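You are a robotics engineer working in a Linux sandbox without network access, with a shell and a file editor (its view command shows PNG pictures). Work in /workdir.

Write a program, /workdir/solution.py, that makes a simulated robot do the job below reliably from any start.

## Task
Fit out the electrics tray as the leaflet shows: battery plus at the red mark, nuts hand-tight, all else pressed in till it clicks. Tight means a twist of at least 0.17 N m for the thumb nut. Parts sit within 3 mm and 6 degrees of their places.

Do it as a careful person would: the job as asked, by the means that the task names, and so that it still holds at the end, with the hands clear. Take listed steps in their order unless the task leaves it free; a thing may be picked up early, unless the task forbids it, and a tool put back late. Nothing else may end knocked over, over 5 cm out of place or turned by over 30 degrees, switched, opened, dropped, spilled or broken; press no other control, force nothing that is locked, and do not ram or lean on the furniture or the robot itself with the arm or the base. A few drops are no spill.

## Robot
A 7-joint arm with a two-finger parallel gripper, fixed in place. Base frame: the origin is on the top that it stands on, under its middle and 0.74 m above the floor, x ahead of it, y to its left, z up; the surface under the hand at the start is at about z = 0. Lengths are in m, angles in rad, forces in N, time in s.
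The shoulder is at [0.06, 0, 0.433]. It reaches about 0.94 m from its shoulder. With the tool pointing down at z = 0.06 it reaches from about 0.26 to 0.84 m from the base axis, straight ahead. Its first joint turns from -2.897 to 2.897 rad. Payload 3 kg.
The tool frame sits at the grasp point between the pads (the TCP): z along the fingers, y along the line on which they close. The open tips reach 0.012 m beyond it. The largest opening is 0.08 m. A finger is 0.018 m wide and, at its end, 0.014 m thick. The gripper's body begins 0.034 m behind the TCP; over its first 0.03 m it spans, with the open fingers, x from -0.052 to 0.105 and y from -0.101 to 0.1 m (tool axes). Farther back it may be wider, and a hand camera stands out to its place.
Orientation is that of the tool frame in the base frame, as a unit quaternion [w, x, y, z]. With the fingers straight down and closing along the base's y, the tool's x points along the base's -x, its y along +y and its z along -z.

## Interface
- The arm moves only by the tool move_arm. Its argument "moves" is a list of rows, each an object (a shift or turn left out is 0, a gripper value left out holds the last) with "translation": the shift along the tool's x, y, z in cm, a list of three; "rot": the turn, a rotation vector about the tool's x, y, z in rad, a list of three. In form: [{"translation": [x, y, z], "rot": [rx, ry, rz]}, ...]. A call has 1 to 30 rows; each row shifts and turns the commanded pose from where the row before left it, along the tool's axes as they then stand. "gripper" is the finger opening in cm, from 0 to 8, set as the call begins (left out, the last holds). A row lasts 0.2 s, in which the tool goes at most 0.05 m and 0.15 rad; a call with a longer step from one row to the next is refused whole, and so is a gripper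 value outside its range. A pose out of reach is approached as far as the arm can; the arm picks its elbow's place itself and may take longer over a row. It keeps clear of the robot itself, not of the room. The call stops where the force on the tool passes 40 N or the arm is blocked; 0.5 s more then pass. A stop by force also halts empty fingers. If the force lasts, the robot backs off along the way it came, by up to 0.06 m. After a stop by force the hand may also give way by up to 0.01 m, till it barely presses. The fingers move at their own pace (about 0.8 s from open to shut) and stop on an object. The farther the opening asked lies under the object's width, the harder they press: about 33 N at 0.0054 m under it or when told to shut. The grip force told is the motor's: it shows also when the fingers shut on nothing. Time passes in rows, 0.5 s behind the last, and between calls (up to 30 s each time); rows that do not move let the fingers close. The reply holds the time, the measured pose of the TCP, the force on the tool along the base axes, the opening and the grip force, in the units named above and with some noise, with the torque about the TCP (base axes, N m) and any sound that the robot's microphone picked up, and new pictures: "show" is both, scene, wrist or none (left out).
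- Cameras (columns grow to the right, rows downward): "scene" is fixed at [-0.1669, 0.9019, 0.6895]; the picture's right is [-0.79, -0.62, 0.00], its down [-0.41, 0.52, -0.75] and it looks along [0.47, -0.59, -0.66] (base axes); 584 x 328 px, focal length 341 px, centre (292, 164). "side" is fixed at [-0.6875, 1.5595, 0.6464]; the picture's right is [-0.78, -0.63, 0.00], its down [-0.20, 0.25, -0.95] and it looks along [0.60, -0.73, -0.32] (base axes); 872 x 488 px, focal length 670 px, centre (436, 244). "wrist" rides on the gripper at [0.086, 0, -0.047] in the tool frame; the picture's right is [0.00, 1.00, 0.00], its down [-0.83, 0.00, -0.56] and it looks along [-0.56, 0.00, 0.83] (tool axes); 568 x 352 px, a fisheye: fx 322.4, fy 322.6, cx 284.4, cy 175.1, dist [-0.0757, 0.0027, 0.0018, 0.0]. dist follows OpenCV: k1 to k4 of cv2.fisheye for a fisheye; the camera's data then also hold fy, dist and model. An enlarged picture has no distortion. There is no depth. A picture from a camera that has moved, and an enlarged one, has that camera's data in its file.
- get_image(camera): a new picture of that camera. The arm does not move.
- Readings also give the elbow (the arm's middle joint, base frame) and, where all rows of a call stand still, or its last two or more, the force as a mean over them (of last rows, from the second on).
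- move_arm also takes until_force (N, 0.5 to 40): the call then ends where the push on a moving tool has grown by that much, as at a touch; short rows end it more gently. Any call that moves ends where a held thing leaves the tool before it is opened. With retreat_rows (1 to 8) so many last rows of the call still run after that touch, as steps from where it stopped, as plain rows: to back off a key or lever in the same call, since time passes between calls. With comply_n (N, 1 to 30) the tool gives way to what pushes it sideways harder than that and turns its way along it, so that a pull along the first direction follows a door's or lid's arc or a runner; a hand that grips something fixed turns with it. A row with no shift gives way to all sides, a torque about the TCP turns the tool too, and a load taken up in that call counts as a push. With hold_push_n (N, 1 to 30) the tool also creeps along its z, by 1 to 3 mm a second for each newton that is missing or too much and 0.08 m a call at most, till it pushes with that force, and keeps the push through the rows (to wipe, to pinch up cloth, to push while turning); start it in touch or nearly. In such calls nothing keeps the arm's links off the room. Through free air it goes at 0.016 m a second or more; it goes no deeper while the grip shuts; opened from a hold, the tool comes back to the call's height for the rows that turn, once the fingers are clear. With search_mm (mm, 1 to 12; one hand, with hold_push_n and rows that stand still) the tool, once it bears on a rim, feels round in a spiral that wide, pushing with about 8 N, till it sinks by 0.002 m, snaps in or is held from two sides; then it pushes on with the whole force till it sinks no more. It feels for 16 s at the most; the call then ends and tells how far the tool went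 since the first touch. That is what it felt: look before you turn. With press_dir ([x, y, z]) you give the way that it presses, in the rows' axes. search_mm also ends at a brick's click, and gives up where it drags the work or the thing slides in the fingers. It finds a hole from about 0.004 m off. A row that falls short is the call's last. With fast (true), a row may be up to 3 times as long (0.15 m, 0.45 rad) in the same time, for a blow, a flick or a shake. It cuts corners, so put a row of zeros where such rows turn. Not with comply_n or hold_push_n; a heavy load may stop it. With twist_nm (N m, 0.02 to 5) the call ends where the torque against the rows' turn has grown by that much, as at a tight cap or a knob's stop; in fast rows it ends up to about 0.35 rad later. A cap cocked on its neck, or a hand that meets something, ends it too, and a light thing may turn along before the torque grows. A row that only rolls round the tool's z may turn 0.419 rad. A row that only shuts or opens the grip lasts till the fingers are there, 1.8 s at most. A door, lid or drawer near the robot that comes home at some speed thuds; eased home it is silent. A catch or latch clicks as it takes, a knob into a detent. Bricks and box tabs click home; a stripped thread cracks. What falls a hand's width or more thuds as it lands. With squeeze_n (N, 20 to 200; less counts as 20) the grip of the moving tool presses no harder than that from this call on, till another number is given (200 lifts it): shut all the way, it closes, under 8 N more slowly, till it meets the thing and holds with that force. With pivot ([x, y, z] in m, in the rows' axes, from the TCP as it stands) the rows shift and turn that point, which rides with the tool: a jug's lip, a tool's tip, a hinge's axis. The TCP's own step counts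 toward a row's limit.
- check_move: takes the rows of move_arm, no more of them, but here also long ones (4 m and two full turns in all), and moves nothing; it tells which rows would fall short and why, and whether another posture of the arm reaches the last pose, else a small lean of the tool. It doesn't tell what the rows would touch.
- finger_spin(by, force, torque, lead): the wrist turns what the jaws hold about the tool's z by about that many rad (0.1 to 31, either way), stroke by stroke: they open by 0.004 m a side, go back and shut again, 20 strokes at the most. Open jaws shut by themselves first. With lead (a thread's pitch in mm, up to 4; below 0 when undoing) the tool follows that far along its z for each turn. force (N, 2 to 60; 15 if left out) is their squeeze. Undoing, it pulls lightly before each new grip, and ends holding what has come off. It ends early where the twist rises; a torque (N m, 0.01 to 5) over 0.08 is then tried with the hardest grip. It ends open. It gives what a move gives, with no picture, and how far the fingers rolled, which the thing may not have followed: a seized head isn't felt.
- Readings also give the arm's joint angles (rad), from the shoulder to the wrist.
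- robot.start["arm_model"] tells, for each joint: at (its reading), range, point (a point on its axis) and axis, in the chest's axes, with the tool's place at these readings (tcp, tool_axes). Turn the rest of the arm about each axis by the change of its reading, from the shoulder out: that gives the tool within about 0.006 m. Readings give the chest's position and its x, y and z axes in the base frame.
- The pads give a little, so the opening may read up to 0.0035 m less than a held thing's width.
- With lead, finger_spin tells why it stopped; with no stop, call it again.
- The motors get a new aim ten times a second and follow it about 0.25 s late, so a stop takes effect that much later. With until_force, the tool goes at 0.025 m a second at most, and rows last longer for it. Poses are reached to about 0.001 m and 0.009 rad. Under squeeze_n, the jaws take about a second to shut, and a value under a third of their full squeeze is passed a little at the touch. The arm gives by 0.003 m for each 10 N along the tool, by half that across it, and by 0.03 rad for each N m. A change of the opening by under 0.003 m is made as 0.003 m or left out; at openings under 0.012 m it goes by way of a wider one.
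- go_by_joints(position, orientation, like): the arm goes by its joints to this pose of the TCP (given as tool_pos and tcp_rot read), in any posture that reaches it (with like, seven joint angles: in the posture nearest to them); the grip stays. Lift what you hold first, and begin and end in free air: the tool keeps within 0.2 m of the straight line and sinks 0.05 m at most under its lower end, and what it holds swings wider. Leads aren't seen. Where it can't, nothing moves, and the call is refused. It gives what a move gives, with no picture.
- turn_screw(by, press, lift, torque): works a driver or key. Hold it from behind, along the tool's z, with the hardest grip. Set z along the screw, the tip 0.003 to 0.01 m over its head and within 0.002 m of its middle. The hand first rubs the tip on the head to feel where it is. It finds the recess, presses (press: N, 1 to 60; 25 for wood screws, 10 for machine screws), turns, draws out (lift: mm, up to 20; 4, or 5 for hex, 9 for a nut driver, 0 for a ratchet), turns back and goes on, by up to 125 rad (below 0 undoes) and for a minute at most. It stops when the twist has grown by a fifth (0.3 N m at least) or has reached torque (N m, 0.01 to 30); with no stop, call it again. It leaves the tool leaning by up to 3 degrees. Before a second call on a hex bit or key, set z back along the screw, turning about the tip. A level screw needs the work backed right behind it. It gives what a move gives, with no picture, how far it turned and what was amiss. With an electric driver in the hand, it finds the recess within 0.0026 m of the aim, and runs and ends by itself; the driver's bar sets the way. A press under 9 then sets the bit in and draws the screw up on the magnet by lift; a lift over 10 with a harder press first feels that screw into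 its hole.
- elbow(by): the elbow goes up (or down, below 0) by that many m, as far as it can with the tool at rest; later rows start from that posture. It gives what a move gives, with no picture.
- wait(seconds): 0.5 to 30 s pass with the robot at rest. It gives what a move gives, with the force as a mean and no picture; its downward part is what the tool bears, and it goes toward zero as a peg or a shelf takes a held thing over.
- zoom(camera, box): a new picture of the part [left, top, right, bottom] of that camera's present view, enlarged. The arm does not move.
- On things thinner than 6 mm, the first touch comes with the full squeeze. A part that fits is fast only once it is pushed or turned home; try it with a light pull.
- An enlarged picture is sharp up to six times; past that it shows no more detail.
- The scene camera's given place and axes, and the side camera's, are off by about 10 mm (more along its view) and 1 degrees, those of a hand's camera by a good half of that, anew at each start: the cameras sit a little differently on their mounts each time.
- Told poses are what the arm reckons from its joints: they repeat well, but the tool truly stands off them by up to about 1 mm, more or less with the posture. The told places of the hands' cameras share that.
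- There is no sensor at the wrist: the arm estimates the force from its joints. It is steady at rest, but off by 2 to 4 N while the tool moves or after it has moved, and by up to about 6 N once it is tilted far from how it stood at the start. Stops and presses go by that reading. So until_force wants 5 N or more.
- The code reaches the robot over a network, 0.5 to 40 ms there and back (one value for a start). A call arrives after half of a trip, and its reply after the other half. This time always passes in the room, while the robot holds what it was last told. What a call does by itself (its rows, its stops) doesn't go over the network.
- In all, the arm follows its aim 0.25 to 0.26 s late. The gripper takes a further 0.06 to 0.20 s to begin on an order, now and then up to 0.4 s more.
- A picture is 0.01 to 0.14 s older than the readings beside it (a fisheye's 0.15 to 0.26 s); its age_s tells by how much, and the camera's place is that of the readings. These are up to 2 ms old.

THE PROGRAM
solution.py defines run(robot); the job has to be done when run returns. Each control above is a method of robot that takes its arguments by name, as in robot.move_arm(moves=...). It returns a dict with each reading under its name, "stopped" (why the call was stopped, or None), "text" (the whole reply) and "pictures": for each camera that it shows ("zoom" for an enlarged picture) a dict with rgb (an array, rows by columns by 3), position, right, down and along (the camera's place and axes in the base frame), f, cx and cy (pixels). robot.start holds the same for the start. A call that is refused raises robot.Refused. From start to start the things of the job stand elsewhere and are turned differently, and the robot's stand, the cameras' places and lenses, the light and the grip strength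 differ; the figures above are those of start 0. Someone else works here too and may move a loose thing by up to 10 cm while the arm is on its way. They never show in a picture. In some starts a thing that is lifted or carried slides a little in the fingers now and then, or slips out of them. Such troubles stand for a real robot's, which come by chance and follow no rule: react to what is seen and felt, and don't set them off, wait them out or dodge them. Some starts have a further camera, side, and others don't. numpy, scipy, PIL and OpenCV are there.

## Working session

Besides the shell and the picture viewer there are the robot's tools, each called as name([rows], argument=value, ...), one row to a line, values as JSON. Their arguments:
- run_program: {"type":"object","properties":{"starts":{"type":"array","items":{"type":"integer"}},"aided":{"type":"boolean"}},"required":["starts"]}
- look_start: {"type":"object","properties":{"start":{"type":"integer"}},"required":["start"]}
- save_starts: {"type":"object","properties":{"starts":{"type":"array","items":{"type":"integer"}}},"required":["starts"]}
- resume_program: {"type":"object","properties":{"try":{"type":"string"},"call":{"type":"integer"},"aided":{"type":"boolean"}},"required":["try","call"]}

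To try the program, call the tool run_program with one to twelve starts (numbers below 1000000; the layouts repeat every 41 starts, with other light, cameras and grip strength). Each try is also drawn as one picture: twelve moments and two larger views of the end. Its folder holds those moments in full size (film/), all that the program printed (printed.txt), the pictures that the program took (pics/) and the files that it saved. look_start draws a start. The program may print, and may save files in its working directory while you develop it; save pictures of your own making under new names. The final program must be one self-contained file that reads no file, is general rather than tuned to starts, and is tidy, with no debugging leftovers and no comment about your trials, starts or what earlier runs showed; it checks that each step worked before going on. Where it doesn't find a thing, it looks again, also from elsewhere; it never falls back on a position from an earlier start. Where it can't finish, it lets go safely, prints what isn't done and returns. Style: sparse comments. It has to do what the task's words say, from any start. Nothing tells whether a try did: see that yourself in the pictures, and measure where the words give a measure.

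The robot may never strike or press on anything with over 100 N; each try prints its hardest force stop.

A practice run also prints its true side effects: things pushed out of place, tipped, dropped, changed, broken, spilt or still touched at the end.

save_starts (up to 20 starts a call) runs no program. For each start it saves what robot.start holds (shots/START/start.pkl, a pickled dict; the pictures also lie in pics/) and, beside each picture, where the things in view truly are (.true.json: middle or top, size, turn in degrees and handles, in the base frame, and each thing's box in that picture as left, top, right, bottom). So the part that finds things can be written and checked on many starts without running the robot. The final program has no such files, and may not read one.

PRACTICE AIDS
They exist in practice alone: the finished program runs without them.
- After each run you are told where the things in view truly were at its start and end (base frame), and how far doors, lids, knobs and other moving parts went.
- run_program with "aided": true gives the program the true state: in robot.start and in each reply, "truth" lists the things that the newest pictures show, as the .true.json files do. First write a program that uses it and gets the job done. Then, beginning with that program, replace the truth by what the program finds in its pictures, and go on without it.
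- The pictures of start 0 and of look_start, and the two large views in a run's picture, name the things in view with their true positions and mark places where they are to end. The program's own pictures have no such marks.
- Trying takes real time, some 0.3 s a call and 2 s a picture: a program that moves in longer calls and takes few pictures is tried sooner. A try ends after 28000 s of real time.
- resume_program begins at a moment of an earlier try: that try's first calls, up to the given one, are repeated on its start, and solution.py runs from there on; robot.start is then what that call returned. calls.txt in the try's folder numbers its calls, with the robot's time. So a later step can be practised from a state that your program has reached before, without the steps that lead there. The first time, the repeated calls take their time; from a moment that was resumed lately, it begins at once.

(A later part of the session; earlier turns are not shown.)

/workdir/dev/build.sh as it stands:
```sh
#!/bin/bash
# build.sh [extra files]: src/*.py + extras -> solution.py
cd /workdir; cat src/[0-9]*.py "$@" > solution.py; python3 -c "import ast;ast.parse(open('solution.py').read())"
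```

```bash
cd /workdir; grep -v '^ line' runs/059_start243/printed.txt | head -40; echo ....; grep '^ line' runs/059_start243/printed.txt | head -24; cat dev/x.py; cat src/90_run.py; cat src/20_arm.py
```

```text
gripped [ 0.7  0.5 -0.2] [-0. -0.  0.] F [ 2.2 -1.9  0.9] tq 0.09 w27.2 False
z2 [0.6 0.4 0.1] [-0. -0. -0.] F [ 2.6 -5.   2.5] tq 0.13 w27.2 False
z4 [ 0.6 -0.1  0.9] [-0. -0.  0.] F [  8.5  -2.7 -11.7] tq 0.44 w27.2 False
z6 [ 0.5 -0.7  1.6] [-0. -0.  0.] F [ 2.1 -2.6 -7.5] tq -0.03 w27.4 False
z9 [ 0.6 -1.   5.2] [-0. -0.  0.] F [ 1.7 -2.6 -7.2] tq 0.13 w27.2 False
z12 [ 0.2 -0.8  8.5] [-0. -0.  0.] F [-0.2 -1.  -3.8] tq 0.02 w27.0 False
z16 [ 0.2 -0.8 12.4] [-0. -0.  0.] F [  1.7  -1.  -10.7] tq 0.08 w26.8 False
z12 [ 0.1 -0.6 13.6] [-0. -0.  0.] F [-2.6  0.   3.7] tq 0.05 w26.5 False
z6 [ 0.1 -0.5 13.4] [-0. -0.  0.] F [-7.2  0.6 21.6] tq 0.04 w26.5 False
z0 [ 0.1 -0.4 13.3] [-0. -0.  0.] F [-10.8   1.4  35.7] tq 0.03 w26.5 False
Stopped: the flasher is stuck
Not done: 30 A fuse, 20 A fuse, 10 A fuse, 15 A fuse, 10 A fuse, 5 A fuse, fuse cover, relay, relay, flasher, regulator, ignition unit, battery, bar, thumb nut, thumb nut, red cap, black cap, the nuts are not tight
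robot 340 s, real 162 s, cpu 2 s, calls 272, rss 228
....
 line [ 1.9 -1.4  0. ] [-0. -0.  0.] F [ 0.8 -1.6  0.7] tq 0.03 w40.5 False
 line [ 1.7 -1.8  0.4] [-0. -0.  0.] F [ 3.5 -1.6 -5.1] tq -0.20 w27.2 False
 line [ 1.6 -1.6  1.9] [-0. -0. 16.] F [-5.  -1.5  1. ] tq -0.26 w27.0 False
 line [ 1.7 -1.2  4. ] [  0.  -0. -17.] F [ 7.4 -0.7 -8.2] tq 0.54 w27.0 False
 line [ 1.8 -1.8  4.9] [ 0. -0. 16.] F [ 0.3 -0.1  0. ] tq -0.60 w26.6 False
 line [ 1.9 -1.5  5.3] [ 0. -0.  1.] F [-1.3 -0.7 -0.2] tq 0.58 w26.8 False
 line [ 1.9 -1.5  6. ] [-0.  0.  0.] F [ 0.7 -0.6 -1. ] tq 0.25 w26.8 True
 line [ 1.7 -0.8 -0.8] [ 0.  0. -1.] F [ 1.5 -1.   0.5] tq 0.10 w39.8 False
 line [ 1.5 -1.7 -0.3] [ 0.  0. -0.] F [ -1.4   0.2 -12.9] tq 0.25 w27.4 False
 line [ 1.9 -2.2  1.5] [-0.  0. 16.] F [-5.9 -2.4  0. ] tq -0.07 w27.0 True
 line [ 1.3 -1.1  3.4] [ -0.  -0. -16.] F [-4.8  1.2  6.9] tq 0.38 w26.8 False
 line [ 1.6 -1.8  7.2] [-1.  0. 16.] F [  1.6   2.7 -12.5] tq -0.21 w26.8 False
 line [ 2.5 -2.3  7.1] [-0.  0.  9.] F [-7.5  0.   5.3] tq -0.19 w26.8 True
 line [ 2.4 -2.2  7.5] [-0.  0.  9.] F [-4.8 -0.7  0.9] tq 0.15 w26.6 True
 line [ 1.4 -0.1 -0.1] [ 0. -0. -1.] F [-0.2 -0.3  1.1] tq 0.16 w39.8 False
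 line [ 1.  -1.3  0.3] [ 0.  0. -0.] F [-11.1  -0.2  16.7] tq -0.02 w27.4 False
 line [ 0.7 -1.7  3.6] [-0.  0. 12.] F [-5.2 -1.1  3.7] tq 0.39 w26.6 True
 line [ 1.6 -0.9  3.9] [  0.  -0. -17.] F [-6.8  1.2  2.4] tq 0.62 w26.8 False
 line [ 0.3 -1.6  5.1] [ 0. -0. 16.] F [-7.8  2.3 -0.7] tq -0.44 w26.8 False
 line [ 0.8 -1.8  5.6] [ 0. -0. 15.] F [-1.6 -0.4  0.8] tq -0.18 w26.6 True
 line [ 0.8 -1.6  6.3] [ 0. -0. 16.] F [-0.4  0.1 -0.3] tq -0.06 w26.6 True
 line [ 0.9 -0.7 -0.3] [0. 0. 0.] F [-0.9 -1.4  0.7] tq 0.11 w39.8 False
 line [ 1.3 -2.   0. ] [-0.  0.  1.] F [  4.6   1.  -12.6] tq 0.23 w27.4 False
 line [ 1.2 -2.6  1.5] [-0.  0. 17.] F [-4.3 -1.   3.6] tq -0.37 w27.0 False

LIMIT=900
def EXPERIMENT(F,log,S):
    arm=F.arm
    p=min([p for p in F.parts if p.kind is KIND],key=lambda p:norm(p.kind.middle(p.T)-AT))
    F.inspect(p)
    plan=F.next_step(p,F.steps[2][IDX])
    arm.grip(F.opening(plan.P, plan.width, plan.way, F.around(p))); F.hover(plan.P); P=F.retarget(plan)
    arm.line(shifted(P,UP*HOVER),10); F.descend(P,UP,14); op=arm.width; F.clasp(plan,op)
    def st(name): 
        print(name,(arm.T[:3,3]-P[:3,3]).round(1),np.degrees(spin_of(arm.T[:3,:3]@P[:3,:3].T)).round(0),'F',arm.force,'tq %.2f w%.1f'%(arm.torque,arm.width), arm.stopped)
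    st('gripped')
    for z in (2,4,6,9,12,16,12,6,0):
        arm.line(shifted(P,UP*z)); st('z%d'%z)
    _line=arm.line
    def line(*a,**k):
        r=_line(*a,**k); st(' line'); return r
    arm.line=line
    F.loosen(plan,P,op); st('loosened'); F.withdraw(); st('up'); F.glance(p)
KIND,AT,IDX=FLASHER,(275,158,31),2


def run(robot):
    fitter = Fitter(robot)
    try:
        fitter.work()
    except (Trouble, robot.Refused) as trouble:
        print('Stopped:', trouble)
    fitter.retire()
    missing = [seat.kind.name for seats in fitter.steps for seat in seats if not seat.part]
    missing += ['the nuts are not tight'] * (not fitter.tight)
    print('Not done: ' + ', '.join(missing) if missing else 'The tray is fitted out.')
# ---------------------------------------------------------------- the arm

TIP = 12.0
GIVE = np.array([0.15, 0.15, 0.3])
HAND = (Boxes.span((-21, 21), (-102, 102), (-70, -35))
        + Boxes.span((-31, 31), (-102, 102), (-118, -70))
        + Boxes.span((-46, 46), (-46, 46), (-165, -112))
        + Boxes.span((-54.5, -20), (-22, 22), (-87, -48.7))
        + Boxes(pose((92.5, 0, -69), rot(1, -0.598)), (13.5, 16, 12.8))
        + Boxes(pose((55, 0, -90), rot(1, -0.45)), (36, 14, 11)))


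@functools.lru_cache(4096)
def fingers(shut, opening):
    """The room that the fingers take up between two openings; the tips come first."""
    a, b = shut / 2, opening / 2
    boxes = Boxes()
    for x, inner, outer, z in ((9, 0, 14, (-9, TIP)), (10, 2, 21, (-20, -9)), (10.5, 4, 27, (-36, -20))):
        for side in (-1, 1):
            boxes += Boxes.span((-x, x), (side * (a + inner), side * (b + outer)), z)
    return boxes


def tool(yaw, tilt=0.0):
    """Fingers down; a positive tilt lifts the camera."""
    return rot(2, yaw) @ rot(1, tilt) @ DOWN


def rows_of(move, step):
    """The rows that make a move in a straight line."""
    twist = spin_of(move[:3, :3])
    n = int(max(1, np.ceil(norm(move[:3, 3]) / step), np.ceil(norm(twist) / 0.145)))
    return [{'translation': (spin(-twist * i / n) @ move[:3, 3] / n / 10).tolist(), 'rot': (twist / n).tolist()}
            for i in range(n)]


class Joints:
    UPPER = np.array([82.5, 0, 316])
    FORE = np.array([-82.5, 0, 384])
    WRIST = np.array([-88.0, 0, 207])

    def __init__(self, start):
        self.lo, self.hi = np.transpose(start['arm_model']['range'])
        self.shoulder = np.array(start['chest position']) * 1000 + (60, 0, 0)

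    def chain(self, q):
        q = np.moveaxis(np.asarray(q, float), -1, 0)
        R3 = rot(2, q[0]) @ rot(1, q[1]) @ rot(2, q[2])
        R4 = R3 @ rot(1, q[3])
        R6 = R4 @ rot(2, q[4]) @ rot(1, q[5])
        elbow = self.shoulder + R3 @ self.UPPER
        wrist = elbow + R4 @ self.FORE
        return elbow, wrist, R4, R6, pose(wrist + R6 @ self.WRIST, R6 @ rot(2, q[6]))

    def forward(self, q):
        return self.chain(q)[-1]

    def balls(self, q):
        """Spheres round the forearm and the wrist."""
        elbow, wrist, R4, R6, _ = self.chain(q)
        centres = [elbow] + [wrist - R4[..., 2] * d for d in (300, 220, 150, 80)]
        centres += [wrist + R6 @ v for v in ((0, -45, 0), (0, 45, 0), (-88, 0, 0), (-88, 0, -35))]
        return np.stack(centres, -2), np.array([85, 70, 68, 78, 88, 60, 60, 55, 50])

    def postures(self, T):
        """All joint settings that reach T, sampled along the last joint."""
        q7 = np.linspace(self.lo[6], self.hi[6], 360)
        R6 = T[:3, :3] @ rot(2, -q7)
        v = T[:3, 3] - R6 @ self.WRIST - self.shoulder
        a, b = norm(self.UPPER), norm(self.FORE)
        with np.errstate(invalid='ignore'):
            q4 = np.arccos(((v * v).sum(1) - a * a - b * b) / (2 * a * b))
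            q4 += np.arccos(self.UPPER @ self.FORE / a / b)
            w = rot(1, -q4) @ self.UPPER + self.FORE
            v6 = np.einsum('nji,nj->ni', R6, v)
            q5 = np.arcsin(-v6[:, 1] / w[:, 0])
        q5 = np.stack([q5, np.sign(q5) * PI - q5])
        q6 = (np.arctan2(w[:, 0] * np.cos(q5), w[:, 2]) - np.arctan2(v6[:, 0], v6[:, 2]) + 2) % (2 * PI) - 2
        R3 = R6 @ rot(1, -q6) @ rot(2, -q5) @ rot(1, -q4)
        k = np.array([1, -1])[:, None, None]
        q = np.stack(np.broadcast_arrays(
            np.arctan2(k * R3[..., 1, 2], k * R3[..., 0, 2]), k * np.arccos(np.clip(R3[..., 2, 2], -1, 1)),
            np.arctan2(k * R3[..., 2, 1], -k * R3[..., 2, 0]), q4, q5, q6, q7), -1).reshape(-1, 7)
        return q[self.slack(q) > 0.04]

    def slack(self, q):
        return np.minimum(q - self.lo, self.hi - q).min(-1)

    def strain(self, q):
        tight = np.maximum(0.25 - np.minimum(q - self.lo, self.hi - q), 0)
        flipped = np.maximum(abs(q[..., 4]) - 1.4, 0) * np.clip((0.45 - q[..., 5]) / 0.3, 0, 1)
        return (0.3 * q[..., 2] ** 2 + (np.sin(q[..., 1]) * np.sin(q[..., 2])) ** 2 + 0.06 * q[..., 4] ** 2
                + 20 * (tight ** 2).sum(-1) + 4 * np.maximum(0.8 - q[..., 3], 0) + 8 * flipped)

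    def follow(self, q, T):
        """The posture that the arm slides into from q on a short straight way to T."""
        q = np.array(q, float)
        for _ in range(25):
            F = self.forward(q + np.r_[np.zeros((1, 7)), 1e-4 * np.eye(7)])
            F = np.r_[F, T[None]]
            d = np.c_[(F[1:, :3, 3] - F[0, :3, 3]) / 300, spin_of(F[1:, :3, :3] @ F[0, :3, :3].T)]
            J, error = d[:7].T / 1e-4, d[7]
            if norm(error) < 3e-4:
                return q
            step = J.T @ np.linalg.solve(J @ J.T + 1e-4 * np.eye(6), error)
            q += step * min(1, 0.2 / abs(step).max())
        return None


class Arm:
    """The robot's controls, with poses in the board's frame."""

    def __init__(self, robot):
        self.robot = robot
        self.joints = Joints(robot.start)
        self.base = np.eye(4)
        self.sounds = []
        self.read(robot.start)
        self.aim = self.told

    @property
    def clicked(self):
        return any('snap' in sound or 'click' in sound for sound in self.sounds)

    @property
    def lost(self):
        return 'left the tool' in self.text

    def read(self, reply):
        w, x, y, z = reply['tcp_rot']
        self.told = pose(np.array(reply['tool_pos']) * 1000, Rotation.from_quat([x, y, z, w]).as_matrix())
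        self.q = np.array(reply['joint angles'])
        self.width = reply['grip_width'] * 1000
        self.force = np.array(reply['ft_force'])
        self.torque = reply['wrist_torque'][2]
        self.text = reply['text']
        self.stopped = bool(reply['stopped']) or 'commanded pose' in self.text
        if self.stopped:
            self.aim = self.told
        self.sounds += [line[6:] for line in self.text.split('\n') if line.startswith('heard:')]

    @property
    def T(self):
        return self.base @ self.told

    @property
    def goal(self):
        return self.base @ self.aim

    def line(self, T, step=40.0, **options):
        """Moves straight to T and tells whether it got there without a stop."""
        rows = rows_of(inv(self.goal) @ T, step)
        for first in range(0, len(rows), 30):
            self.read(self.robot.move_arm(moves=rows[first:first + 30], **options))
            if self.stopped or 'fell short' in self.text:
                self.aim = self.told
                return False
        self.aim = inv(self.base) @ T
        if 'hold_push_n' in options or norm(self.aim[:3, 3] - self.told[:3, 3]) > 14:
            self.aim = self.told
            return False
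        R = self.told[:3, :3]
        held_to = shifted(self.told, -R @ (self.force @ R * GIVE))
        if norm(held_to[:3, 3] - self.aim[:3, 3]) > 3:  # near its own body the robot cuts a move short unasked
            self.aim = held_to
        return True

    def nudge(self, by, step=40.0, **options):
        return self.line(shifted(self.goal, by), step, **options)

    def feel(self, T, force=6.0, step=1.5):
        """Moves to T till something is in the way; returns how far it is left short."""
        for _ in range(4):
            before = self.T[:3, 3]
            if self.line(T, step, until_force=force):
                return 0.0
            short = norm(T[:3, 3] - self.T[:3, 3])
            if short < 2.5 or norm(self.T[:3, 3] - before) < 1.2 or not self.stopped or self.lost:
                break
        return short

    def approach(self, T, way, gap):
        """Comes to gap short of T in stages that take out the arm's own error; returns the pose to aim for."""
        bias = np.zeros(6)
        for far in gap + np.array([6, 3.5, 1.5, 0]):
            if self.feel(moved(shifted(T, way * far), bias), 7, 4) > 1.5:
                return None
            miss = T[:3, 3] - self.T[:3, 3]
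            miss = np.r_[miss - way * (miss @ way), spin_of(T[:3, :3] @ self.T[:3, :3].T)]
            if norm(miss[:3]) < 0.35 and norm(miss[3:]) < 0.006:
                break
            bias += 0.8 * miss
        return moved(T, bias)

    def rub(self, path):
        """Follows a way given by poses while pressing down."""
        rows = sum([rows_of(move, 6.5) for move in inv(path[:-1]) @ path[1:]], [{}] * 3)
        for first in range(0, len(rows), 30):
            self.read(self.robot.move_arm(moves=rows[first:first + 30], hold_push_n=7, press_dir=(-self.T[2, :3]).tolist()))
            if self.stopped or 'fell short' in self.text:
                break
        self.aim = self.told

    def grip(self, opening):
        self.read(self.robot.move_arm(moves=[{}], gripper=float(np.clip(opening, 0, 80)) / 10))

    def twirl(self, angle):
        """Screws down what is between the fingers; returns how far they rolled and whether it turned hard."""
        reply = self.robot.finger_spin(by=angle, force=60, torque=0.25, lead=1)
        self.read(reply)
        self.aim = self.told
        return reply['fingers rolled'], 'the twist at the wrist rose' in self.text or 'too hard' in self.text

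    def twist(self):
        """The torque that the shut fingers meet as they roll on a little further."""
        opening, torques = self.width, []
        self.line(self.goal @ pose(R=rot(2, -0.4)))
        self.grip(0)
        for _ in range(10):
            self.line(self.goal @ pose(R=rot(2, 0.04)))
            torques.append(self.torque)
        self.grip(opening)
        return np.median(torques[1:])

    def rest(self, seconds=0.5):
        self.read(self.robot.wait(seconds=seconds))

    def swing(self, q, T=None):
        """Goes by the joints; tells whether the robot took that way."""
        target = self.joints.forward(q) if T is None else inv(self.base) @ T
        x, y, z, w = Rotation.from_matrix(target[:3, :3]).as_quat().tolist()
        try:
            self.read(self.robot.go_by_joints(position=(target[:3, 3] / 1000).tolist(), orientation=[w, x, y, z],
                                              like=np.asarray(q).tolist()))
        except self.robot.Refused:
            return False
        self.aim = target
        if self.stopped or norm(target[:3, 3] - self.told[:3, 3]) > 6:
            self.aim = self.told
            raise Trouble('the arm was stopped on its way')
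        return True
```

```bash
cd /workdir; cat src/70_lookout.py; cat src/45_parts.py
```

```text
# ---------------------------------------------------------------- keeping track of the parts

STOCK = ([BATTERY, COVER, IGNITION, FLASHER, REGULATOR, RELAY, RELAY, BAR, NUT, NUT, RED_CAP, BLACK_CAP]
         + [FUSES[amps] for amps in (30, 15, 10, 10, 20, 5)])
ANYWHERE = Boxes.span((-500, 500), (-200, 230), (0, 115))


def difference(kind, A, B):
    """How far apart two poses of a part put its corners."""
    return norm(carry(A, kind.corners)[:, None] - carry(B, kind.corners)).min(1).max()


def slot_poses(kind, T):
    """The ways in which a fuse may lean, if it stands in a slot."""
    for x, y, foot, _ in SLOTS if kind in FUSES.values() and T[2, 2] > 0.8 else ():
        if norm(kind.middle(T)[:2] - (x, y)) < 6:
            poses = pose((x, y, 7), rot(1, steps(1, 1 / 3) * (0.45 if foot == PLATE_TOP else 0.28))) @ pose(-7 * UP)
            return shifted(poses, np.outer(foot - kind.lowest(poses), UP))
    return []


class Lookout(Planner):
    def __init__(self, robot):
        super().__init__(robot)
        self.parts = [Part(kind) for kind in STOCK]
        self.inspected = None
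        self.surveys = 0
        self.tray_shift, self.shaken = None, False

    def look(self, points, grain=0.3):
        """A view of the points; the arm's frame is set right by it. Once the tray has slid, it has a frame of its own."""
        on_tray, frame, shape = (abs(np.mean(points, 0)[:2]) < (145, 100)).all(), self.nominal, BENCH
        if self.tray_shift is not None:
            frame, shape = (self.tray_shift @ frame, TRAY_ALONE) if on_tray else (frame, BOARD_ALONE)
        self.arm.base = frame
        view = self.shoot(points, grain)
        drift = self.relate(view, self.boxes() + self.load.at(self.arm.T), shape)
        self.arm.base = drift @ frame
        slip = (carry(drift, [view.middle])[0] - view.middle) * (1, 1, 0)
        if norm(slip) > 1.8:
            self.nominal, self.shaken = shifted(self.nominal, slip / 2 * (not on_tray)), True
        return view

    def follow_tray(self):
        """Measures whether the tray has slid on the board."""
        found = []
        for bearing in self.bearings():
            for view in self.look_from(bearing, TRAY_MIDDLE, 280, TRAY_CORNERS, 0.5) if len(found) < 2 else ():
                T, share = tray_in(view, np.eye(4), 12, self.boxes())
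                found += [self.nominal @ inv(self.arm.base) @ T] * int(share > 0.4)
        self.shaken = False
        if len(found) == 2 and norm(np.subtract(*carry(np.array(found), TRAY_CORNERS))[:, :2]).max() < 3:
            shift = frame_of(np.mean(found, 0))
            far = norm(carry(shift, TRAY_CORNERS) - TRAY_CORNERS).max()
            self.tray_shift = shift if far > 1.8 or self.tray_shift is not None else None

    def look_from(self, bearing, centre, distance, points, grain=0.3):
        try:
            self.travel(*self.viewpoint(centre, distance, bearing))
        except Trouble:
            return []
        return [self.look(points, grain)]

    def bearings(self):
        present = np.arctan2(self.arm.T[1, 0], self.arm.T[0, 0])
        roomy = 1 if self.arm.q[6] > -0.8 else -1
        return present + roomy * np.array([0, 2.1, 4.2, 1.0])

    def note(self, part, T, sure):
        """The clear cover looks alike from both sides, so it is taken to lie as it did before."""
        if part.kind is COVER and T[:3, 2] @ (UP if part.T is None else part.T[:3, 2]) < 0:
            T = T @ COVER.flip
        part.T, part.last, part.sure = T, part.kind.middle(T), sure

    def seek(self, part, views, region, least=0.42):
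        """Searches the views for a part; a pose is offered only once till a close look has confirmed it."""
        find = search(part.kind, views, region, self.scenery + self.boxes() + part.mirages)
        if find and find.share > least + 0.08 * part.misses:
            self.note(part, find.T, find.share > 0.72 and find.resting and part.kind is not NUT)
            part.mirages += part.kind.boxes.at(find.T)

    def take_stock(self, views, region, least=0.42):
        """Searches for the missing parts; tells whether all are found."""
        for view in views:
            self.relate(view, self.boxes())
        for part in self.parts:
            if part.T is None:
                self.seek(part, views, region, least)
        return all(part.T is not None for part in self.parts)

    def survey_anew(self):
        """Looks over the bench, and over the whole table if that leaves a part missing or in doubt."""
        self.loose, self.arm.base = ANYWHERE, self.nominal
        self.surveys += 1
        turn = 0.7 * (-1) ** self.surveys
        try:
            views = self.survey(turn)
            if not self.take_stock(views, WORKPLACE, 0.6):
                self.take_stock(views + self.survey(turn, -250.0) + self.survey(turn, 270.0), TABLE)
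        finally:
            self.loose = Boxes()

    def views_round(self, place, height):
        """Two wide views of a place, round which things of this height may stand anywhere."""
        centre, views = place * (1, 1, 0) + 20 * UP, []
        self.loose = Boxes.block(260, 260, (0, height), *place[:2])
        for bearing in self.bearings():
            if len(views) < 2:
                views += self.look_from(bearing, centre, 300, centre + CORNERS * (140, 140, 0), 0.45)
        self.loose = Boxes()
        return views

    def recheck(self, part):
        """Makes sure of the loose parts near one, since any of them may have been moved up to it."""
        centre = part.kind.middle(part.T)
        near = [p for p in self.parts if p is not part and p.T is not None and not p.seat
                and p.kind.boxes.at(p.T).distance(centre).min() < 130]
        views = near and self.views_round(centre, 60)
        for other in near:
            sure = other.sure
            if views and self.sighted(other, views):
                other.sure = sure
            else:
                self.inspect(other)

    def hunt(self, part):
        """Looks for a lost part round its last place, then everywhere."""
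        if part.last is not None:
            region = np.repeat(part.last[:2], 2) + (-135, 135, -135, 135)
            views = self.views_round(part.last, 30 + 2 * part.kind.radius)
            for _ in range(3):
                self.seek(part, views, region)
                if part.T is None or part.sure or self.inspect(part):
                    break
            part.last = None if part.T is None else part.last
        if part.T is None:
            self.survey_anew()
        if part.T is None:
            part.mirages, part.misses = Boxes(), 0
            raise Trouble('the %s was not found' % part.kind.name)

    def patches(self, part, views):
        kind = part.kind
        return patches_round(kind, views, kind.middle(part.T), kind.radius + 6, self.scenery + FITTINGS + self.boxes(part))

    def locate(self, part, views):
        """The part near the place where it is thought to be."""
        kind, known, patches = part.kind, self.scenery + self.boxes(part), self.patches(part, views)
        if not patches:
            return None
        best = best_of(kind, [refine(kind, patches, T, True, 2.5, 0.3) for T in slot_poses(kind, part.T)], known)
        if best and best.share > 0.62:
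            return best
        x, y, _ = centre = kind.middle(part.T)
        far = 14 + kind.radius
        best = settle(kind, patches, part.T)
        for enough, attempt in ((0.85, lambda: search_near(kind, views, centre, 14, known)),
                                (0.72, lambda: search_by_colour(kind, views, (x - far, x + far, y - far, y + far), known))):
            if best.share < enough:
                best = max(best, attempt() or best, key=lambda find: find.score)
        if kind is NUT:
            best = max(best, settle(kind, patches, best.T @ kind.flip), key=lambda find: find.score)
        return best

    def inspect(self, part):
        """Looks closely at a part from several sides; one that is not there counts as lost."""
        kind, centre, views, find = part.kind, part.kind.middle(part.T), [], None
        points = centre + CORNERS * (kind.radius + 22) * (1, 1, 0.5)
        for bearing in self.bearings():
            views += self.look_from(bearing, centre, 130 + 1.7 * kind.radius, points, 0.3 + kind.radius / 600)
            if len(views) > 1:
                find = self.locate(part, views)
                if len(views) > 2 or not find or not 0.4 < find.share < 0.7:
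                    break
        if not find or find.share < 0.5 + 0.12 * part.misses:
            if part.misses:
                mirage = kind.boxes.at(part.T)
                part.mirages += Boxes(mirage.T, mirage.h + 4)
            part.T, part.sure = None, False
            return False
        self.note(part, find.T, True)
        self.inspected = part
        if not part.misses:
            part.mirages = Boxes()
        for other in self.parts:
            if other is not part and other.T is not None and not other.seat:
                patches = other.kind.boxes.at(other.T).distance(centre).min() < kind.radius + 25 and self.patches(other, views)
                find = patches and settle(other.kind, patches, other.T)
                if find and find.share > 0.65:
                    self.note(other, find.T, other.sure)
        return True

    def glance(self, part, also=()):
        points = part.kind.middle(part.T) + CORNERS * (part.kind.radius + 20) * (1, 1, 0.4)
        return self.look(np.r_[points, np.reshape(also, (-1, 3))], 0.3 + part.kind.radius / 400)

    def sighted(self, part, views=None, lifts=(0,)):
        """Tells whether the part lies as thought, by a look from where the hand is; small shifts are taken over."""
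        kind = part.kind
        patches = self.patches(part, views or [self.glance(part)])
        find = patches and max((refine(kind, patches, shifted(part.T, UP * lift), True, rise=0.05) for lift in lifts),
                               key=lambda find: find.score)
        if find and not find.hidden and find.share > 0.55 and difference(kind, find.T, part.T) < 4 + kind.radius / 20:
            self.note(part, find.T, True)
        else:
            part.sure = part is self.inspected and (not find or find.hidden or find.share > 0.38)
        return part.sure

    def seams(self):
        shape = Shape(1)
        for side in (-1, 1):
            start = np.array([9, side * (self.arm.width / 2 + 9.3), -2])
            shape.edge(start, start + 10 * UP, EYE[0], EYE[0], -side * EYE[1], shape.FLAT, True)
        return shape

    def play(self, view):
        """How far the pair of fingers stands off the tool's middle, by the seams behind their pads."""
        seams, hand = self.seams(), self.arm.T
        patch = Patch(view, hand[:3, 3], self.arm.width / 2 + 25, 'bright', 0.15)
        patch.blockers = Boxes()
        off, = align(seams, [patch], lambda x: [inv(view.T) @ hand @ pose(EYE[1] * x)], [1.5], (2, 1.2, 0.7))
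        good, due = support(seams, [patch], hand @ pose(EYE[1] * off))
        return np.clip(off, -1.3, 1.3) * (good > max(0.65 * due, 6))

    def in_hand(self, view, part, loose=False):
        """The grip on a held part and how well the view bears it out. It may have slid, but deeper in only if loose."""
        kind, hand, held = part.kind, self.arm.T, inv(part.centred)
        size = np.clip(kind.radius / 11.5, 1, 2.3)
        pads = fingers(self.arm.width - 1.2, self.arm.width).at(hand)
        patch = Patch(view, kind.middle(hand @ held), kind.radius + 12 * size, kind.colour, 0.15 * size, pads, kind.accent)
        to_camera = inv(view.T) @ hand
        sight = unit((kind.middle(held) - inv(to_camera)[:3, 3]) * (1, 0, 1))
        axes = np.array([sight, EYE[1], np.cross(sight, EYE[1])])

        def attempt(start):
            def place(x):
                return moved(start, np.r_[x[:3] @ axes, x[3:]], kind.centre)

            spread, reaches = (0.8, 0.8, 0.8, 0.02, 0.04, 0.02), np.sqrt(size) * np.array([1.5, 1, 0.6, 0.4])
            found = place(align(kind.shape, [patch], lambda x: [to_camera @ place(x)], spread, reaches))
            counts = support(kind.shape, [patch], hand @ found), snugness(kind.shape, patch, hand @ found, 0.15 * size)
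            slide, turn = (kind.middle(found) - kind.middle(held)) / size, norm(spin_of(found[:3, :3] @ held[:3, :3].T))
            unlikely = (0.36 if loose else 1) * (1.2 * turn + 0.08 * max(-slide[2] - 0.7, 0)) + 0.16 * np.tanh(norm(slide[::2]) / 2)
            return sum(good / max(due, 1.5 * kind.radius) for good, due in counts) - unlikely, found

        def best_of_moves(origin, moves):
            return max((attempt(moved(origin, move, kind.centre)) for move in moves), key=lambda item: item[0])

        slides = grid(size * steps(6.75, 0.75), steps(1.2, 1.2), size * steps(6.75, 0.75))
        turns = grid([0], steps(0.3, 0.1) if loose else steps(0.06, 0.06), [0])
        poses = np.array([moved(held, np.r_[0, 0, 0, turn], kind.centre) for turn in turns])
        votes, moves = patch.sweep(kind.shape, hand @ poses, slides @ axes @ hand[:3, :3].T, 0.5 * size), [np.zeros(6)]
        votes[:, (slides @ axes[:, 2] < -2.5 * size) & (not loose)] = -np.inf
        for _ in range(9):
            i, j = np.unravel_index(votes.argmax(), votes.shape)
            moves.append(np.r_[slides[j] @ axes, turns[i]])
            votes[:, norm((slides - slides[j]) / (2.5, 1.5, 1.2)) < size] = -np.inf
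        found = best_of_moves(held, moves)[1]
        found = best_of_moves(found, [np.r_[size * far * sight, 0, 0, 0] for far in steps(6, 1.2)])[1]
        score, found = best_of_moves(found, [(0, y, 0, 0, turn, 0) for y in steps(1.3, 1.3) for turn in steps(0.12, 0.12)])
        return (inv(found) if score > 0.55 else part.G), score
# ---------------------------------------------------------------- the parts

def fuse_shape(shape):
    shape.box(4.7, 19.05, (6.8, 18.5))
    for y in (-4.7, 4.7):
        shape.box(1, 5.3, (-0.25, 6.8), 0, y, toned=False, weight=1.5)
    return shape


def relay_shape(shape):
    shape.box(30, 24, (11, 38), fillet=0.6)
    for x, y in grid((-8, 8), (-7, 7)):
        shape.box(6.3, 0.8, (0, 11), x, y, toned=False, weight=0.7)
    return shape.strokes((-9, 0, 38), (9, 0, 38), EYE[1], UP, 8, 45)


def flasher_shape(shape):
    shape.turned([(28.2, 11), (28.2, 40), (24.2, 42)])
    for x, y in grid((-5.3, 5.3), (-7, 7)):
        shape.box(6, 0.8, (0, 11), x, y, toned=False)
    return shape


def regulator_shape(shape):
    shape.box(22, 22, (0, 14), fillet=0.6).box(42, 42, (14, 28), toned=False, fillet=1.2, faces=False)
    for x in steps(20, 20 / 3):
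        first, inner = len(shape.p), abs(x) < 19
        shape.box(2, 42, (28, 38), x, toned=False, fillet=0.3, faces=False)
        shape.kind[first:] = shape.MARK if inner else shape.CREASE
        shape.weight[first:] *= np.where(shape.t[first:, 2], 1, 0.35 if inner else 0.8)
    return shape


def ignition_shape(shape):
    return shape.box(51.8, 22.2, (14, 54), fillet=1.5).box(30, 14, (0, 14), toned=False, fillet=0.6)


def battery_shape(shape):
    shape.box(113, 38, (0, 85), fillet=1.5)
    for x in (-40, 40):
        shape.ring(16, 85.5, x, -9, weight=2).turned([(8, 85.5), (8, 93)], x, -9)
    shape.face(rot(2, around(6))[:, :, 0] * 6.2 + (-40, -9, 85.5), UP, 2000, False)
    return shape


def bar_shape(shape):
    shape.box(158, 14, (0, 4)).box(48, 14, (4, 12))
    for x, (z, facing) in itertools.product((-70, 70), ((0, -1), (4, 1))):
        shape.ring(7.5, z, x, 0, facing, weight=2)
    return shape


def nut_shape(shape):
    return shape.turned([(21, 0), (21, 3), (24.5, 3), (24.5, 15)]).ring(7, 15).ring(7, 0, facing=-1)


def cap_shape(shape):
    shape.circle(7.8, 10, 0, 0, (1, 0), (1, 0), shape.MARK, False)
    return shape.turned([(15.6, 0), (15.6, 13.7), (13.6, 15)]).ring(9, 0, facing=-1, weight=2)


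def cover_shape(shape):
    return shape.box(132, 34, (0, 22.6))


def sphere_points(n):
    z, a = 1 - (2 * np.arange(n) + 1) / n, np.arange(n) * PI * (3 - np.sqrt(5))
    return rot(2, a) @ rot(1, np.arccos(z))


class Kind:
    """A sort of part. Its fold tells how many turns about its z axis look alike; 0 is round."""

    def __init__(self, name, colour, build, boxes, fold=2, sides=(0, PI / 2), accent='grey'):
        self.name, self.colour, self.accent, self.boxes, self.fold = name, colour, accent, boxes, fold
        self.corners = boxes.corners()
        self.centre = boxes.T[0, :3, 3]
        self.core = boxes.h[0]
        self.round = len(boxes.h) >= 4
        if self.round:
            self.core = self.core[[0, 0, 2]]
            rings = boxes.T[::4, 2, 3, None] + np.outer(boxes.h[::4, 2], (-1, 1))
            self.corners = np.concatenate([rot(2, around(24))[:, :, 0] * r + UP * z
                                           for r, zs in zip(boxes.h[::4, 0], rings) for z in zs])
        self.top = self.centre[2] + self.core[2]
        self.flip = pose(2 * self.centre, rot(0, PI))
        self.radius = norm(self.corners - self.centre).max()
        self.slack = np.clip(self.radius / 8, 2, 4)
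        girth = 0.8 * np.sort(boxes.h[0])[1]
        self.shape = build(Shape(np.clip(self.radius / 9, 2, 4), girth))
        self.rough = build(Shape(np.clip(self.radius / 3.2, 4, 12), girth))
        self.rests = np.array([EYE, rot(0, PI)] + [rot(0, PI / 2) @ rot(2, side) for side in sides])
        turns = around(4 * int(1.2 * self.radius / self.slack + 1))
        self.rolls = turns[:len(turns) // fold if fold else 1]
        self.resting = np.concatenate([rot(2, self.rolls if i < 2 else turns) @ R for i, R in enumerate(self.rests)])
        self.heights = -self.lowest(self.placed(self.resting, np.zeros(3)))

    def leaning(self):
        rolls = around(24)[:24 // self.fold if self.fold else 1]
        return (sphere_points(150)[:, None] @ rot(2, rolls)).reshape(-1, 3, 3)

    def placed(self, R, middle):
        return pose(middle - R @ self.centre, R)

    def middle(self, T):
        return carry(T, [self.centre])[..., 0, :]

    def span(self, line):
        """The part's ends along a line in its frame; the bar is spanned lengthwise at its block."""
        reach = self.corners[:8 if self is BAR and abs(line[0]) > 0.9 else None] @ line
        return np.array([reach.min(), reach.max()])

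    def lowest(self, T):
        return functools.reduce(np.minimum, (T[..., 2, :3] @ corner for corner in self.corners)) + T[..., 2, 3]


FUSE_BOXES = Boxes.block(5, 19, (7, 19)) + Boxes.block(1, 15, (0, 7))
FUSES = {amps: Kind('%d A fuse' % amps, colour, fuse_shape, FUSE_BOXES)
         for amps, colour in ((5, 'orange'), (10, 'red'), (15, 'blue'), (20, 'yellow'), (30, 'green'))}
BLADES = Kind('blades', 'grey', fuse_shape, Boxes.block(4.6, 14.7, (0, 7)))
RELAY = Kind('relay', 'black', relay_shape, Boxes.block(30, 24, (11, 38)) + Boxes.block(23, 1, (0, 11), 0, -7)
             + Boxes.block(23, 1, (0, 11), 0, 7))
FLASHER = Kind('flasher', 'orange', flasher_shape, Boxes.drum(28, (11, 42)) + Boxes.drum(19, (0, 11)),
               sides=around(8)[:4])
REGULATOR = Kind('regulator', 'grey', regulator_shape, Boxes.block(42, 42, (14, 38)) + Boxes.block(22, 22, (0, 14)))
IGNITION = Kind('ignition unit', 'blue', ignition_shape, Boxes.block(52, 22, (14, 54)) + Boxes.block(30, 14, (0, 14)))
BATTERY = Kind('battery', 'grey', battery_shape, Boxes.block(113, 38, (0, 85)) + Boxes.block(8, 8, (85, 94), -40, -9)
               + Boxes.block(8, 8, (85, 94), 40, -9), 1, around(4), 'red')
BAR = Kind('bar', 'brass', bar_shape, Boxes.block(48, 14, (0, 12)) + Boxes.block(158, 14, (0, 4)), sides=[0])
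NUT = Kind('thumb nut', 'brass', nut_shape, Boxes.drum(24.5, (3, 15)) + Boxes.drum(21, (0, 3)), 0, [0])
RED_CAP, BLACK_CAP = (Kind(name + ' cap', colour, cap_shape, Boxes.drum(16, (0, 15)), 0, [0])
                      for name, colour in (('red', 'red'), ('black', 'black')))
COVER = Kind('fuse cover', 'grey', cover_shape, Boxes.block(132, 34, (0, 23)), sides=[0])
```

```bash
cd /workdir; ls runs/059_start243 runs/059_start243/film | head -40; cat runs/058_start243/printed.txt | head -30; echo; grep -n -i 'flasher' runs/058_start243/log.txt | head -40
```

```text
runs/059_start243:
calls.txt
film
film.png
log.txt
pics
printed.txt
solution.py
spy.pkl

runs/059_start243/film:
00_0s.png
01_22s.png
02_37s.png
03_58s.png
04_101s.png
05_124s.png
06_168s.png
07_202s.png
08_228s.png
09_270s.png
10_300s.png
11_340s.png
Setback: the arm was stopped on its way
Setback: the flasher slipped from the fingers
Setback: there is no clear way to a place
Setback: the flasher was not found
Stopped: a step could not be finished
Not done: flasher, regulator, ignition unit, battery, bar, thumb nut, thumb nut, red cap, black cap, the nuts are not tight
robot 2153 s, real 3765 s, cpu 579 s, calls 1583, rss 450

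4:  58   60 seek flasher Find([275.2 158.4  31.6] z[0.0, 0.0, 1.0] 0.86 R)  1s
434: 856 1239 ###### [flasher 30] rss 450
435: 856 1239 next_step <flasher [275.2 158.4  31.6]> [flasher 30] = Plan(1.0 flasher P=[275.4 156.4  43.3]/y-265,t0 Seat30^0 w28 ) 
436: 856 1239 pick Plan(1.0 flasher P=[275.4 156.4  43.3]/y-265,t0 Seat30^0 w28 )
438: 862 1248  sighted flasher True Find([275.1 158.1  31.6] z[0.0, 0.0, 1.0] 0.89 R)   moved 1.2
442: 870 1258 insert [30.  4. 25.]/y-15,t180 [flasher 30]
446: 872 1260 hunt <flasher None>
449: 885 1269  seek flasher Find([259.1 166.7  32.2] z[-0.0, -0.0, 1.0] 0.89 R)  1s
450: 885 1269 next_step <flasher [259.1 166.7  32.2]> [flasher 30] = Plan(1.1 flasher P=[259.1 166.7  43.9]/y-126,t0 Seat30^0 w28 ) 
451: 885 1269 pick Plan(1.1 flasher P=[259.1 166.7  43.9]/y-126,t0 Seat30^0 w28 )
453: 889 1275  sighted flasher True Find([260.  167.8  32.2] z[-0.0, -0.0, 1.0] 0.89 R)   moved 1.5
457: 898 1285 insert [30.  4. 25.]/y-210,t180 [flasher 30]
461: 901 1288 hunt <flasher None>
464: 914 1297  seek flasher Find([260.1 166.2  30.9] z[-0.0, 0.0, 1.0] 0.77 R)  0s
465: 914 1297 next_step <flasher [260.1 166.2  30.9]> [flasher 30] = Plan(1.1 flasher P=[259.5 170.2  42.7]/y-261,t0 Seat30^0 w28 ) 
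466: 914 1297 pick Plan(1.1 flasher P=[259.5 170.2  42.7]/y-261,t0 Seat30^0 w28 )
468: 918 1302  sighted flasher True Find([260.2 166.2  30.9] z[0.0, -0.0, 1.0] 0.93 R)   moved 1.4
472: 927 1313 insert [30.  4. 25.]/y75,t180 [flasher 30]
476: 930 1316 hunt <flasher None>
479: 943 1325  seek flasher Find([245.8 170.   31. ] z[0.0, 0.0, 1.0] 0.82 R)  1s
480: 943 1325 next_step <flasher [245.8 170.   31. ]> [flasher 30] = Plan(1.1 flasher P=[246.6 171.9  42.8]/y66,t0 Seat30^0 w28 ) 
481: 943 1325 pick Plan(1.1 flasher P=[246.6 171.9  42.8]/y66,t0 Seat30^0 w28 )
483: 947 1334  sighted flasher True Find([246.3 170.9  31. ] z[-0.0, 0.0, 1.0] 0.90 R)   moved 1.4
488: 955 1345 insert [30.  4. 25.]/y-195,t180 [flasher 30]
492: 958 1348 hunt <flasher None>
495: 969 1357  seek flasher Find([245.6 170.5  31.5] z[0.0, 0.0, 1.0] 0.87 R)  0s
496: 969 1357 next_step <flasher [245.6 170.5  31.5]> [flasher 30] = Plan(1.3 flasher P=[241.4 166.1  43.2]/y45,t0 Seat30^0 w28 ) 
497: 969 1357 pick Plan(1.3 flasher P=[241.4 166.1  43.2]/y45,t0 Seat30^0 w28 )
499: 973 1365  sighted flasher True Find([246.  169.8  31.5] z[0.0, 0.0, 1.0] 0.92 R)   moved 1.1
503: 979 1374 insert [30.  4. 25.]/y45,t180 [flasher 30]
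507: 982 1377 hunt <flasher None>
510: 993 1386  seek flasher Find([245.7 165.8  30.5] z[0.0, 0.0, 1.0] 0.62 R)  1s
511: 993 1386  inspect <flasher [245.7 165.8  30.5]>
514: 999 1395   locate <flasher [245.7 165.8  30.5]> _ = Find([246.8 164.9  32.1] z[0.0, 0.0, 1.0] 0.81 R)  
525:1019 1420 next_step <flasher [246.8 164.9  32.1]> [flasher 30] = Plan(1.4 flasher P=[248.7 170.6  43.9]/y71,t0 Seat30^0 w28 ) 
526:1019 1420 pick Plan(1.4 flasher P=[248.7 170.6  43.9]/y71,t0 Seat30^0 w28 )
528:1024 1428  sighted flasher True Find([246.9 164.8  32.1] z[0.0, -0.0, 1.0] 0.93 R)   moved 0.3
532:1030 1437 insert [30.  4. 25.]/y30,t180 [flasher 30]
535:1031 1438 ending <flasher None> 28.00 [flasher 30] = Plan(2.2   Seat30^0  ) 
536:1031 1438 insert [30.  4. 25.]/y-75,t180 [flasher 30]
```

```bash
cd /workdir; cat runs/058_start242/printed.txt | head -30; echo; grep -n -i 'relay' runs/058_start242/log.txt | head -40; sed -n 715,760p runs/058_start242/calls.txt | cut -c1-200; cat dev/resume.py; cat dev/seg.py
```

```text
Setback: the fingers missed the 10 A fuse
Setback: the arm was stopped on its way
Setback: there is no way to take hold of the flasher
robot 3163 s, real 5402 s, cpu 355 s, calls 1972, rss 329

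6:  60   60 seek relay Find([183.9  86.4  20.8] z[0.98, -0.21, 0.0] 0.81 R)  1s
7:  60   60 seek relay Find([300.6   9.9  28.6] z[-0.0, 0.0, 1.0] 0.75 R)  2s
376: 660  860 ###### [relay -100] rss 313
377: 660  860 next_step <relay [183.5  86.   20.7]> [relay -100] = Plan(6.7 relay P=[192.9  83.9  40.1]/y-192,t-30 floor w30 ) 
378: 660  860 pick Plan(6.7 relay P=[192.9  83.9  40.1]/y-192,t-30 floor w30 )
380: 665  868  sighted relay False Find([181.3  86.6  20.7] z[0.98, -0.21, -0.0] 0.76 R)  HIDDEN moved 2.5
382: 665  868 inspect <relay [183.5  86.   20.7]>
385: 671  878  locate <relay [183.5  86.   20.7]> _ = Find([183.7  86.3  20.6] z[0.98, -0.22, -0.0] 0.91 R)  
387: 671  878 next_step <relay [183.7  86.3  20.6]> [relay -100] = Plan(6.7 relay P=[193.1  84.2  40. ]/y-192,t-30 floor w30 ) 
388: 671  878 pick Plan(6.7 relay P=[193.1  84.2  40. ]/y-192,t-30 floor w30 )
390: 675  888  sighted relay True Find([181.4  86.6  20.6] z[0.98, -0.21, -0.0] 0.74 R)  HIDDEN moved 2.5
393: 681  898 set_down [0. 0. 0.]/y0,t180 [relay -100]
394: 681  898  free_spot <relay None> [0. 0. 0.]/y0,t180 30.00 [192.8  84.8  74.8] [relay -100] = [-100. -140.    0.]/y90,t180 
400: 693  916 next_step <relay [-100.3 -140.1   19. ]> [relay -100] = Plan(0.6 relay P=[ -96.5 -140.1   34.2]/y-180,t0 Seat-100^0 w30 ) 
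401: 693  916 pick Plan(0.6 relay P=[ -96.5 -140.1   34.2]/y-180,t0 Seat-100^0 w30 )
403: 698  922  sighted relay True Find([ -99.3 -139.6   19. ] z[-0.0, 0.0, 1.0] 0.76 R)   moved 1.2
406: 707  933 insert [-100.    4.   25.]/y0,t180 [relay -100]
410: 716  946  drive [-99.7  -0.9  60.2]/y-269,t-1 [relay -100] = -0.69 
415: 721  950 finish <relay [-99.9   2.8  44. ]> [relay -100]
416: 721  950 ###### [relay -35] rss 313
417: 721  950 next_step <relay [300.6   9.9  28.6]> [relay -35] = Plan(1.5 relay P=[300.6   9.9  42.1]/y-43,t-7 Seat-35^0 w24 ) 
418: 721  950 pick Plan(1.5 relay P=[300.6   9.9  42.1]/y-43,t-7 Seat-35^0 w24 )
420: 726  957  sighted relay True Find([300.5  10.5  28.6] z[-0.0, 0.0, 1.0] 0.78 R)   moved 1.2
424: 735  969 insert [-35.   4.  25.]/y-180,t180 [relay -35]
430: 740  986 ending <relay None> 24.00 [relay -35] = Plan(1.0   Seat-35^0  ) 
431: 740  986 insert [-35.   4.  25.]/y0,t180 [relay -35]
434: 742  992 ending <relay None> 24.00 [relay -35] = Plan(4.9   Seat-35^0  ) 
435: 742  992 insert [-35.   4.  25.]/y0,t180 [relay -35]
439: 743  993 ending <relay None> 24.00 [relay -35] = Plan(5.0   Seat-35^0  ) 
440: 743  993 insert [-35.   4.  25.]/y-180,t180 [relay -35]
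444: 749 1002  drive [-34.9   5.2  58.6]/y0,t-10 [relay -35] = 29.18 
448: 755 1008  drive [-34.9   4.9  58.5]/y0,t-10 [relay -35] = 29.25 
453: 762 1030  drive [-35.8   5.1  58.4]/y0,t-10 [relay -35] = 30.08 
457: 768 1035  drive [-33.5   4.8  58.5]/y0,t-10 [relay -35] = 29.01 
460: 770 1052 ending <relay None> 24.46 [relay -35] = Plan(6.3   floor  ) 
461: 770 1052 set_down [0. 0. 0.]/y0,t180 [relay -35]
462: 770 1052  free_spot <relay None> [0. 0. 0.]/y0,t180 24.46 [-34.9   8.5  93.5] [relay -35] = [-100. -140.    0.]/y-202,t180 
477: 797 1086 next_step <relay [-100.  -140.3   19. ]> [relay -35] = Plan(0.5 relay P=[-100.  -140.3   34.2]/y-112,t0 Seat-35^0 w30 ) 
478: 797 1086 pick Plan(0.5 relay P=[-100.  -140.3   34.2]/y-112,t0 Seat-35^0 w30 )
480: 801 1090  sighted relay True Find([-101.1 -139.5   19. ] z[-0.0, -0.0, 1.0] 0.80 R)   moved 1.4
715 942.4 s move_arm
716 945.6 s move_arm
717 946.3 s move_arm
718 947.2 s move_arm
719 948.9 s move_arm
720 950.0 s wait
721 950.0 s zoom
722 951.4 s move_arm
723 953.3 s go_by_joints
724 956.0 s go_by_joints
725 957.0 s wait
726 957.0 s zoom
727 959.2 s move_arm
728 960.3 s move_arm
729 961.0 s move_arm
730 961.8 s move_arm
731 962.6 s move_arm
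732 965.3 s move_arm
733 966.4 s move_arm
734 967.4 s move_arm
735 968.7 s move_arm
736 972.2 s go_by_joints
737 979.1 s go_by_joints
738 980.3 s go_by_joints
739 984.4 s go_by_joints
740 985.7 s go_by_joints
741 988.9 s go_by_joints
742 991.5 s go_by_joints
743 992.8 s move_arm
744 996.3 s go_by_joints
745 998.9 s go_by_joints
746 999.9 s wait
747 999.9 s zoom
748 1001.3 s move_arm
749 1002.3 s move_arm
750 1003.2 s move_arm
751 1004.0 s move_arm
752 1005.0 s wait
753 1005.0 s zoom
754 1006.5 s move_arm
755 1007.5 s move_arm
756 1024.4 s move_arm
757 1025.1 s move_arm
758 1025.8 s move_arm
759 1026.9 s wait
760 1026.9 s zoom
# resume.py run call [experiment.py] : builds solution.py that goes on from that call
import sys,pickle,base64,os,glob,zlib,numpy as np
run,call=sys.argv[1],int(sys.argv[2])
D=pickle.load(open('/workdir/runs/%s/spy.pkl'%run,'rb'))
st=dict([s for s in D['states'] if s['n']<=call+int(os.environ.get('SLACK',0))][-1]); st['call']=call
print('state of call',st['n'],'next',[s['n'] for s in D['states'] if s['n']>call][:2])
if st['n']<call:
    ms=[m for v,m in D['views'] if st['n']<m['n']<=call+int(os.environ.get('SLACK',0))]
    if ms:
        m=ms[-1]; st['world']=m['world']; st['held']=None
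        if m.get('held'): st['held']=([i for i,w in enumerate(m['world']) if w[1] is None and w[0]==m['held'][0]][0],m.get('G2',m['held'][1]))
st['lens']=dict(st['lens']); st['lens']['rgb']=np.zeros_like(st['lens']['rgb'])
open('/tmp/state.py','w').write('\nimport pickle,base64,zlib\nSTATE=pickle.loads(zlib.decompress(base64.b64decode(%r)))\n'%base64.b64encode(zlib.compress(pickle.dumps(st))))
os.system('/workdir/dev/build.sh /tmp/state.py %s dev/spy.py'%' '.join(os.path.abspath(a) for a in sys.argv[3:]))
LIMIT=5400
def HOOK(S,log): pass
```

```bash
cd /workdir; ls -d runs/*start{38,79,120,161,202,243,37,78,119,160,201,242} 2>/dev/null; for r in $(ls -d runs/*start{38,79,120,161,202,243} 2>/dev/null); do echo $r; grep -m1 'seek flasher' $r/log.txt; tail -2 $r/printed.txt | cut -c1-150; done; for r in $(ls -d runs/*start{37,78,119,160,201,242} 2>/dev/null); do echo $r; grep -m2 'seek relay' $r/log.txt; tail -2 $r/printed.txt| cut -c1-150; done; ls shots | head -60 | tr '\n' ' '
```

```text
runs/032_start37
runs/032_start38
runs/044_start79
runs/046_start120
runs/050_start160
runs/052_start160
runs/053_start160
runs/054_start160
runs/055_start160
runs/056_start160
runs/057_start160
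runs/058_start242
runs/058_start243
runs/059_start243
runs/032_start38
cal [284.3 180.7  -0. ] -89.99 [-2.4 -0.4 -7.1] [-0.0023  0.0045  0.0057] 134
runs/044_start79
  56   66 seek flasher Find([275.3 158.4  31.5] z[-0.0, -0.0, 1.0] 0.87 R)  0s
Not fitted: 5 A fuse, fuse cover, relay, relay, flasher, regulator, ignition unit, battery, bar, thumb nut, thumb nut, red cap, black cap
robot 1360 s, real 1712 s, cpu 312 s, calls 845
runs/046_start120
  56   63 seek flasher Find([275.3 158.3  31.5] z[-0.0, 0.0, 1.0] 0.91 R)  1s
Setback: the fingers missed the 30 A fuse
robot 3490 s, real 4245 s, cpu 356 s, calls 2486
runs/058_start243
  58   60 seek flasher Find([275.2 158.4  31.6] z[0.0, 0.0, 1.0] 0.86 R)  1s
Not done: flasher, regulator, ignition unit, battery, bar, thumb nut, thumb nut, red cap, black cap, the nuts are not tight
robot 2153 s, real 3765 s, cpu 579 s, calls 1583, rss 450
runs/059_start243
Not done: 30 A fuse, 20 A fuse, 10 A fuse, 15 A fuse, 10 A fuse, 5 A fuse, fuse cover, relay, relay, flasher, regulator, ignition unit, battery, bar, 
robot 340 s, real 162 s, cpu 2 s, calls 272, rss 228
runs/032_start37
cal [284.6 380.3  -0. ] -89.98 [-1.6 -3.2 -4.9] [ 0.0046 -0.006  -0.0034] 127
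runs/050_start160
  55   57 seek relay Find([183.8  86.3  20.9] z[0.98, -0.21, 0.0] 0.79 R)  3s
  55   57 seek relay Find([300.7   9.9  28.7] z[-0.0, 0.0, 1.0] 0.70 R)  2s
Not done: 10 A fuse, fuse cover, relay, relay, flasher, regulator, ignition unit, battery, bar, thumb nut, thumb nut, red cap, black cap, the nuts are
robot 1567 s, real 2134 s, cpu 251 s, calls 1290, rss 333
runs/052_start160

robot 78 s, real 21 s, cpu 2 s, calls 71, rss 175
runs/053_start160
 pull short 10.5 [ 0.1 -2.  -0.6] [ -8. -19.   0.] F [ 0.7 -1.5  1.3] w17.9
robot 144 s, real 133 s, cpu 2 s, calls 132, rss 175
runs/054_start160
 pull short 8.3 [-0.2 -6.8  5.5] [-1.  0. 18.] F [-3.   0.9  0.4] tq -0.15 w0.0 True
robot 86 s, real 46 s, cpu 2 s, calls 78, rss 175
runs/055_start160
 pull short 0.0 [-0.2  0.7 22.7] [  0.  -0. -18.] F [ 1.2 -0.7  0.4] tq -0.21 w0.0 False
robot 90 s, real 49 s, cpu 2 s, calls 80, rss 175
runs/056_start160
 pull short 0.0 [-0.3  0.7 14.3] [ 0.  0. -0.] F [ 0.1 -0.8  1.5] tq -0.19 w18.4 False
robot 118 s, real 113 s, cpu 2 s, calls 107, rss 177
runs/057_start160
robot 185 s, real 205 s, cpu 10 s, calls 161, rss 181
runs/058_start242
  60   60 seek relay Find([183.9  86.4  20.8] z[0.98, -0.21, 0.0] 0.81 R)  1s
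  60   60 seek relay Find([300.6   9.9  28.6] z[-0.0, 0.0, 1.0] 0.75 R)  2s
Setback: there is no way to take hold of the flasher
robot 3163 s, real 5402 s, cpu 355 s, calls 1972, rss 329
0 1 10 11 119 12 13 14 15 16 17 18 19 2 20 201 21 22 23 24 25 26 27 28 29 3 30 31 32 33 34 35 36 37 38 39 4 40 41 42 43 5 6 7 78 8 82 83 9 grep: runs/032_start38/log.txt: No such file or directory
grep: runs/032_start37/log.txt: No such file or directory
```

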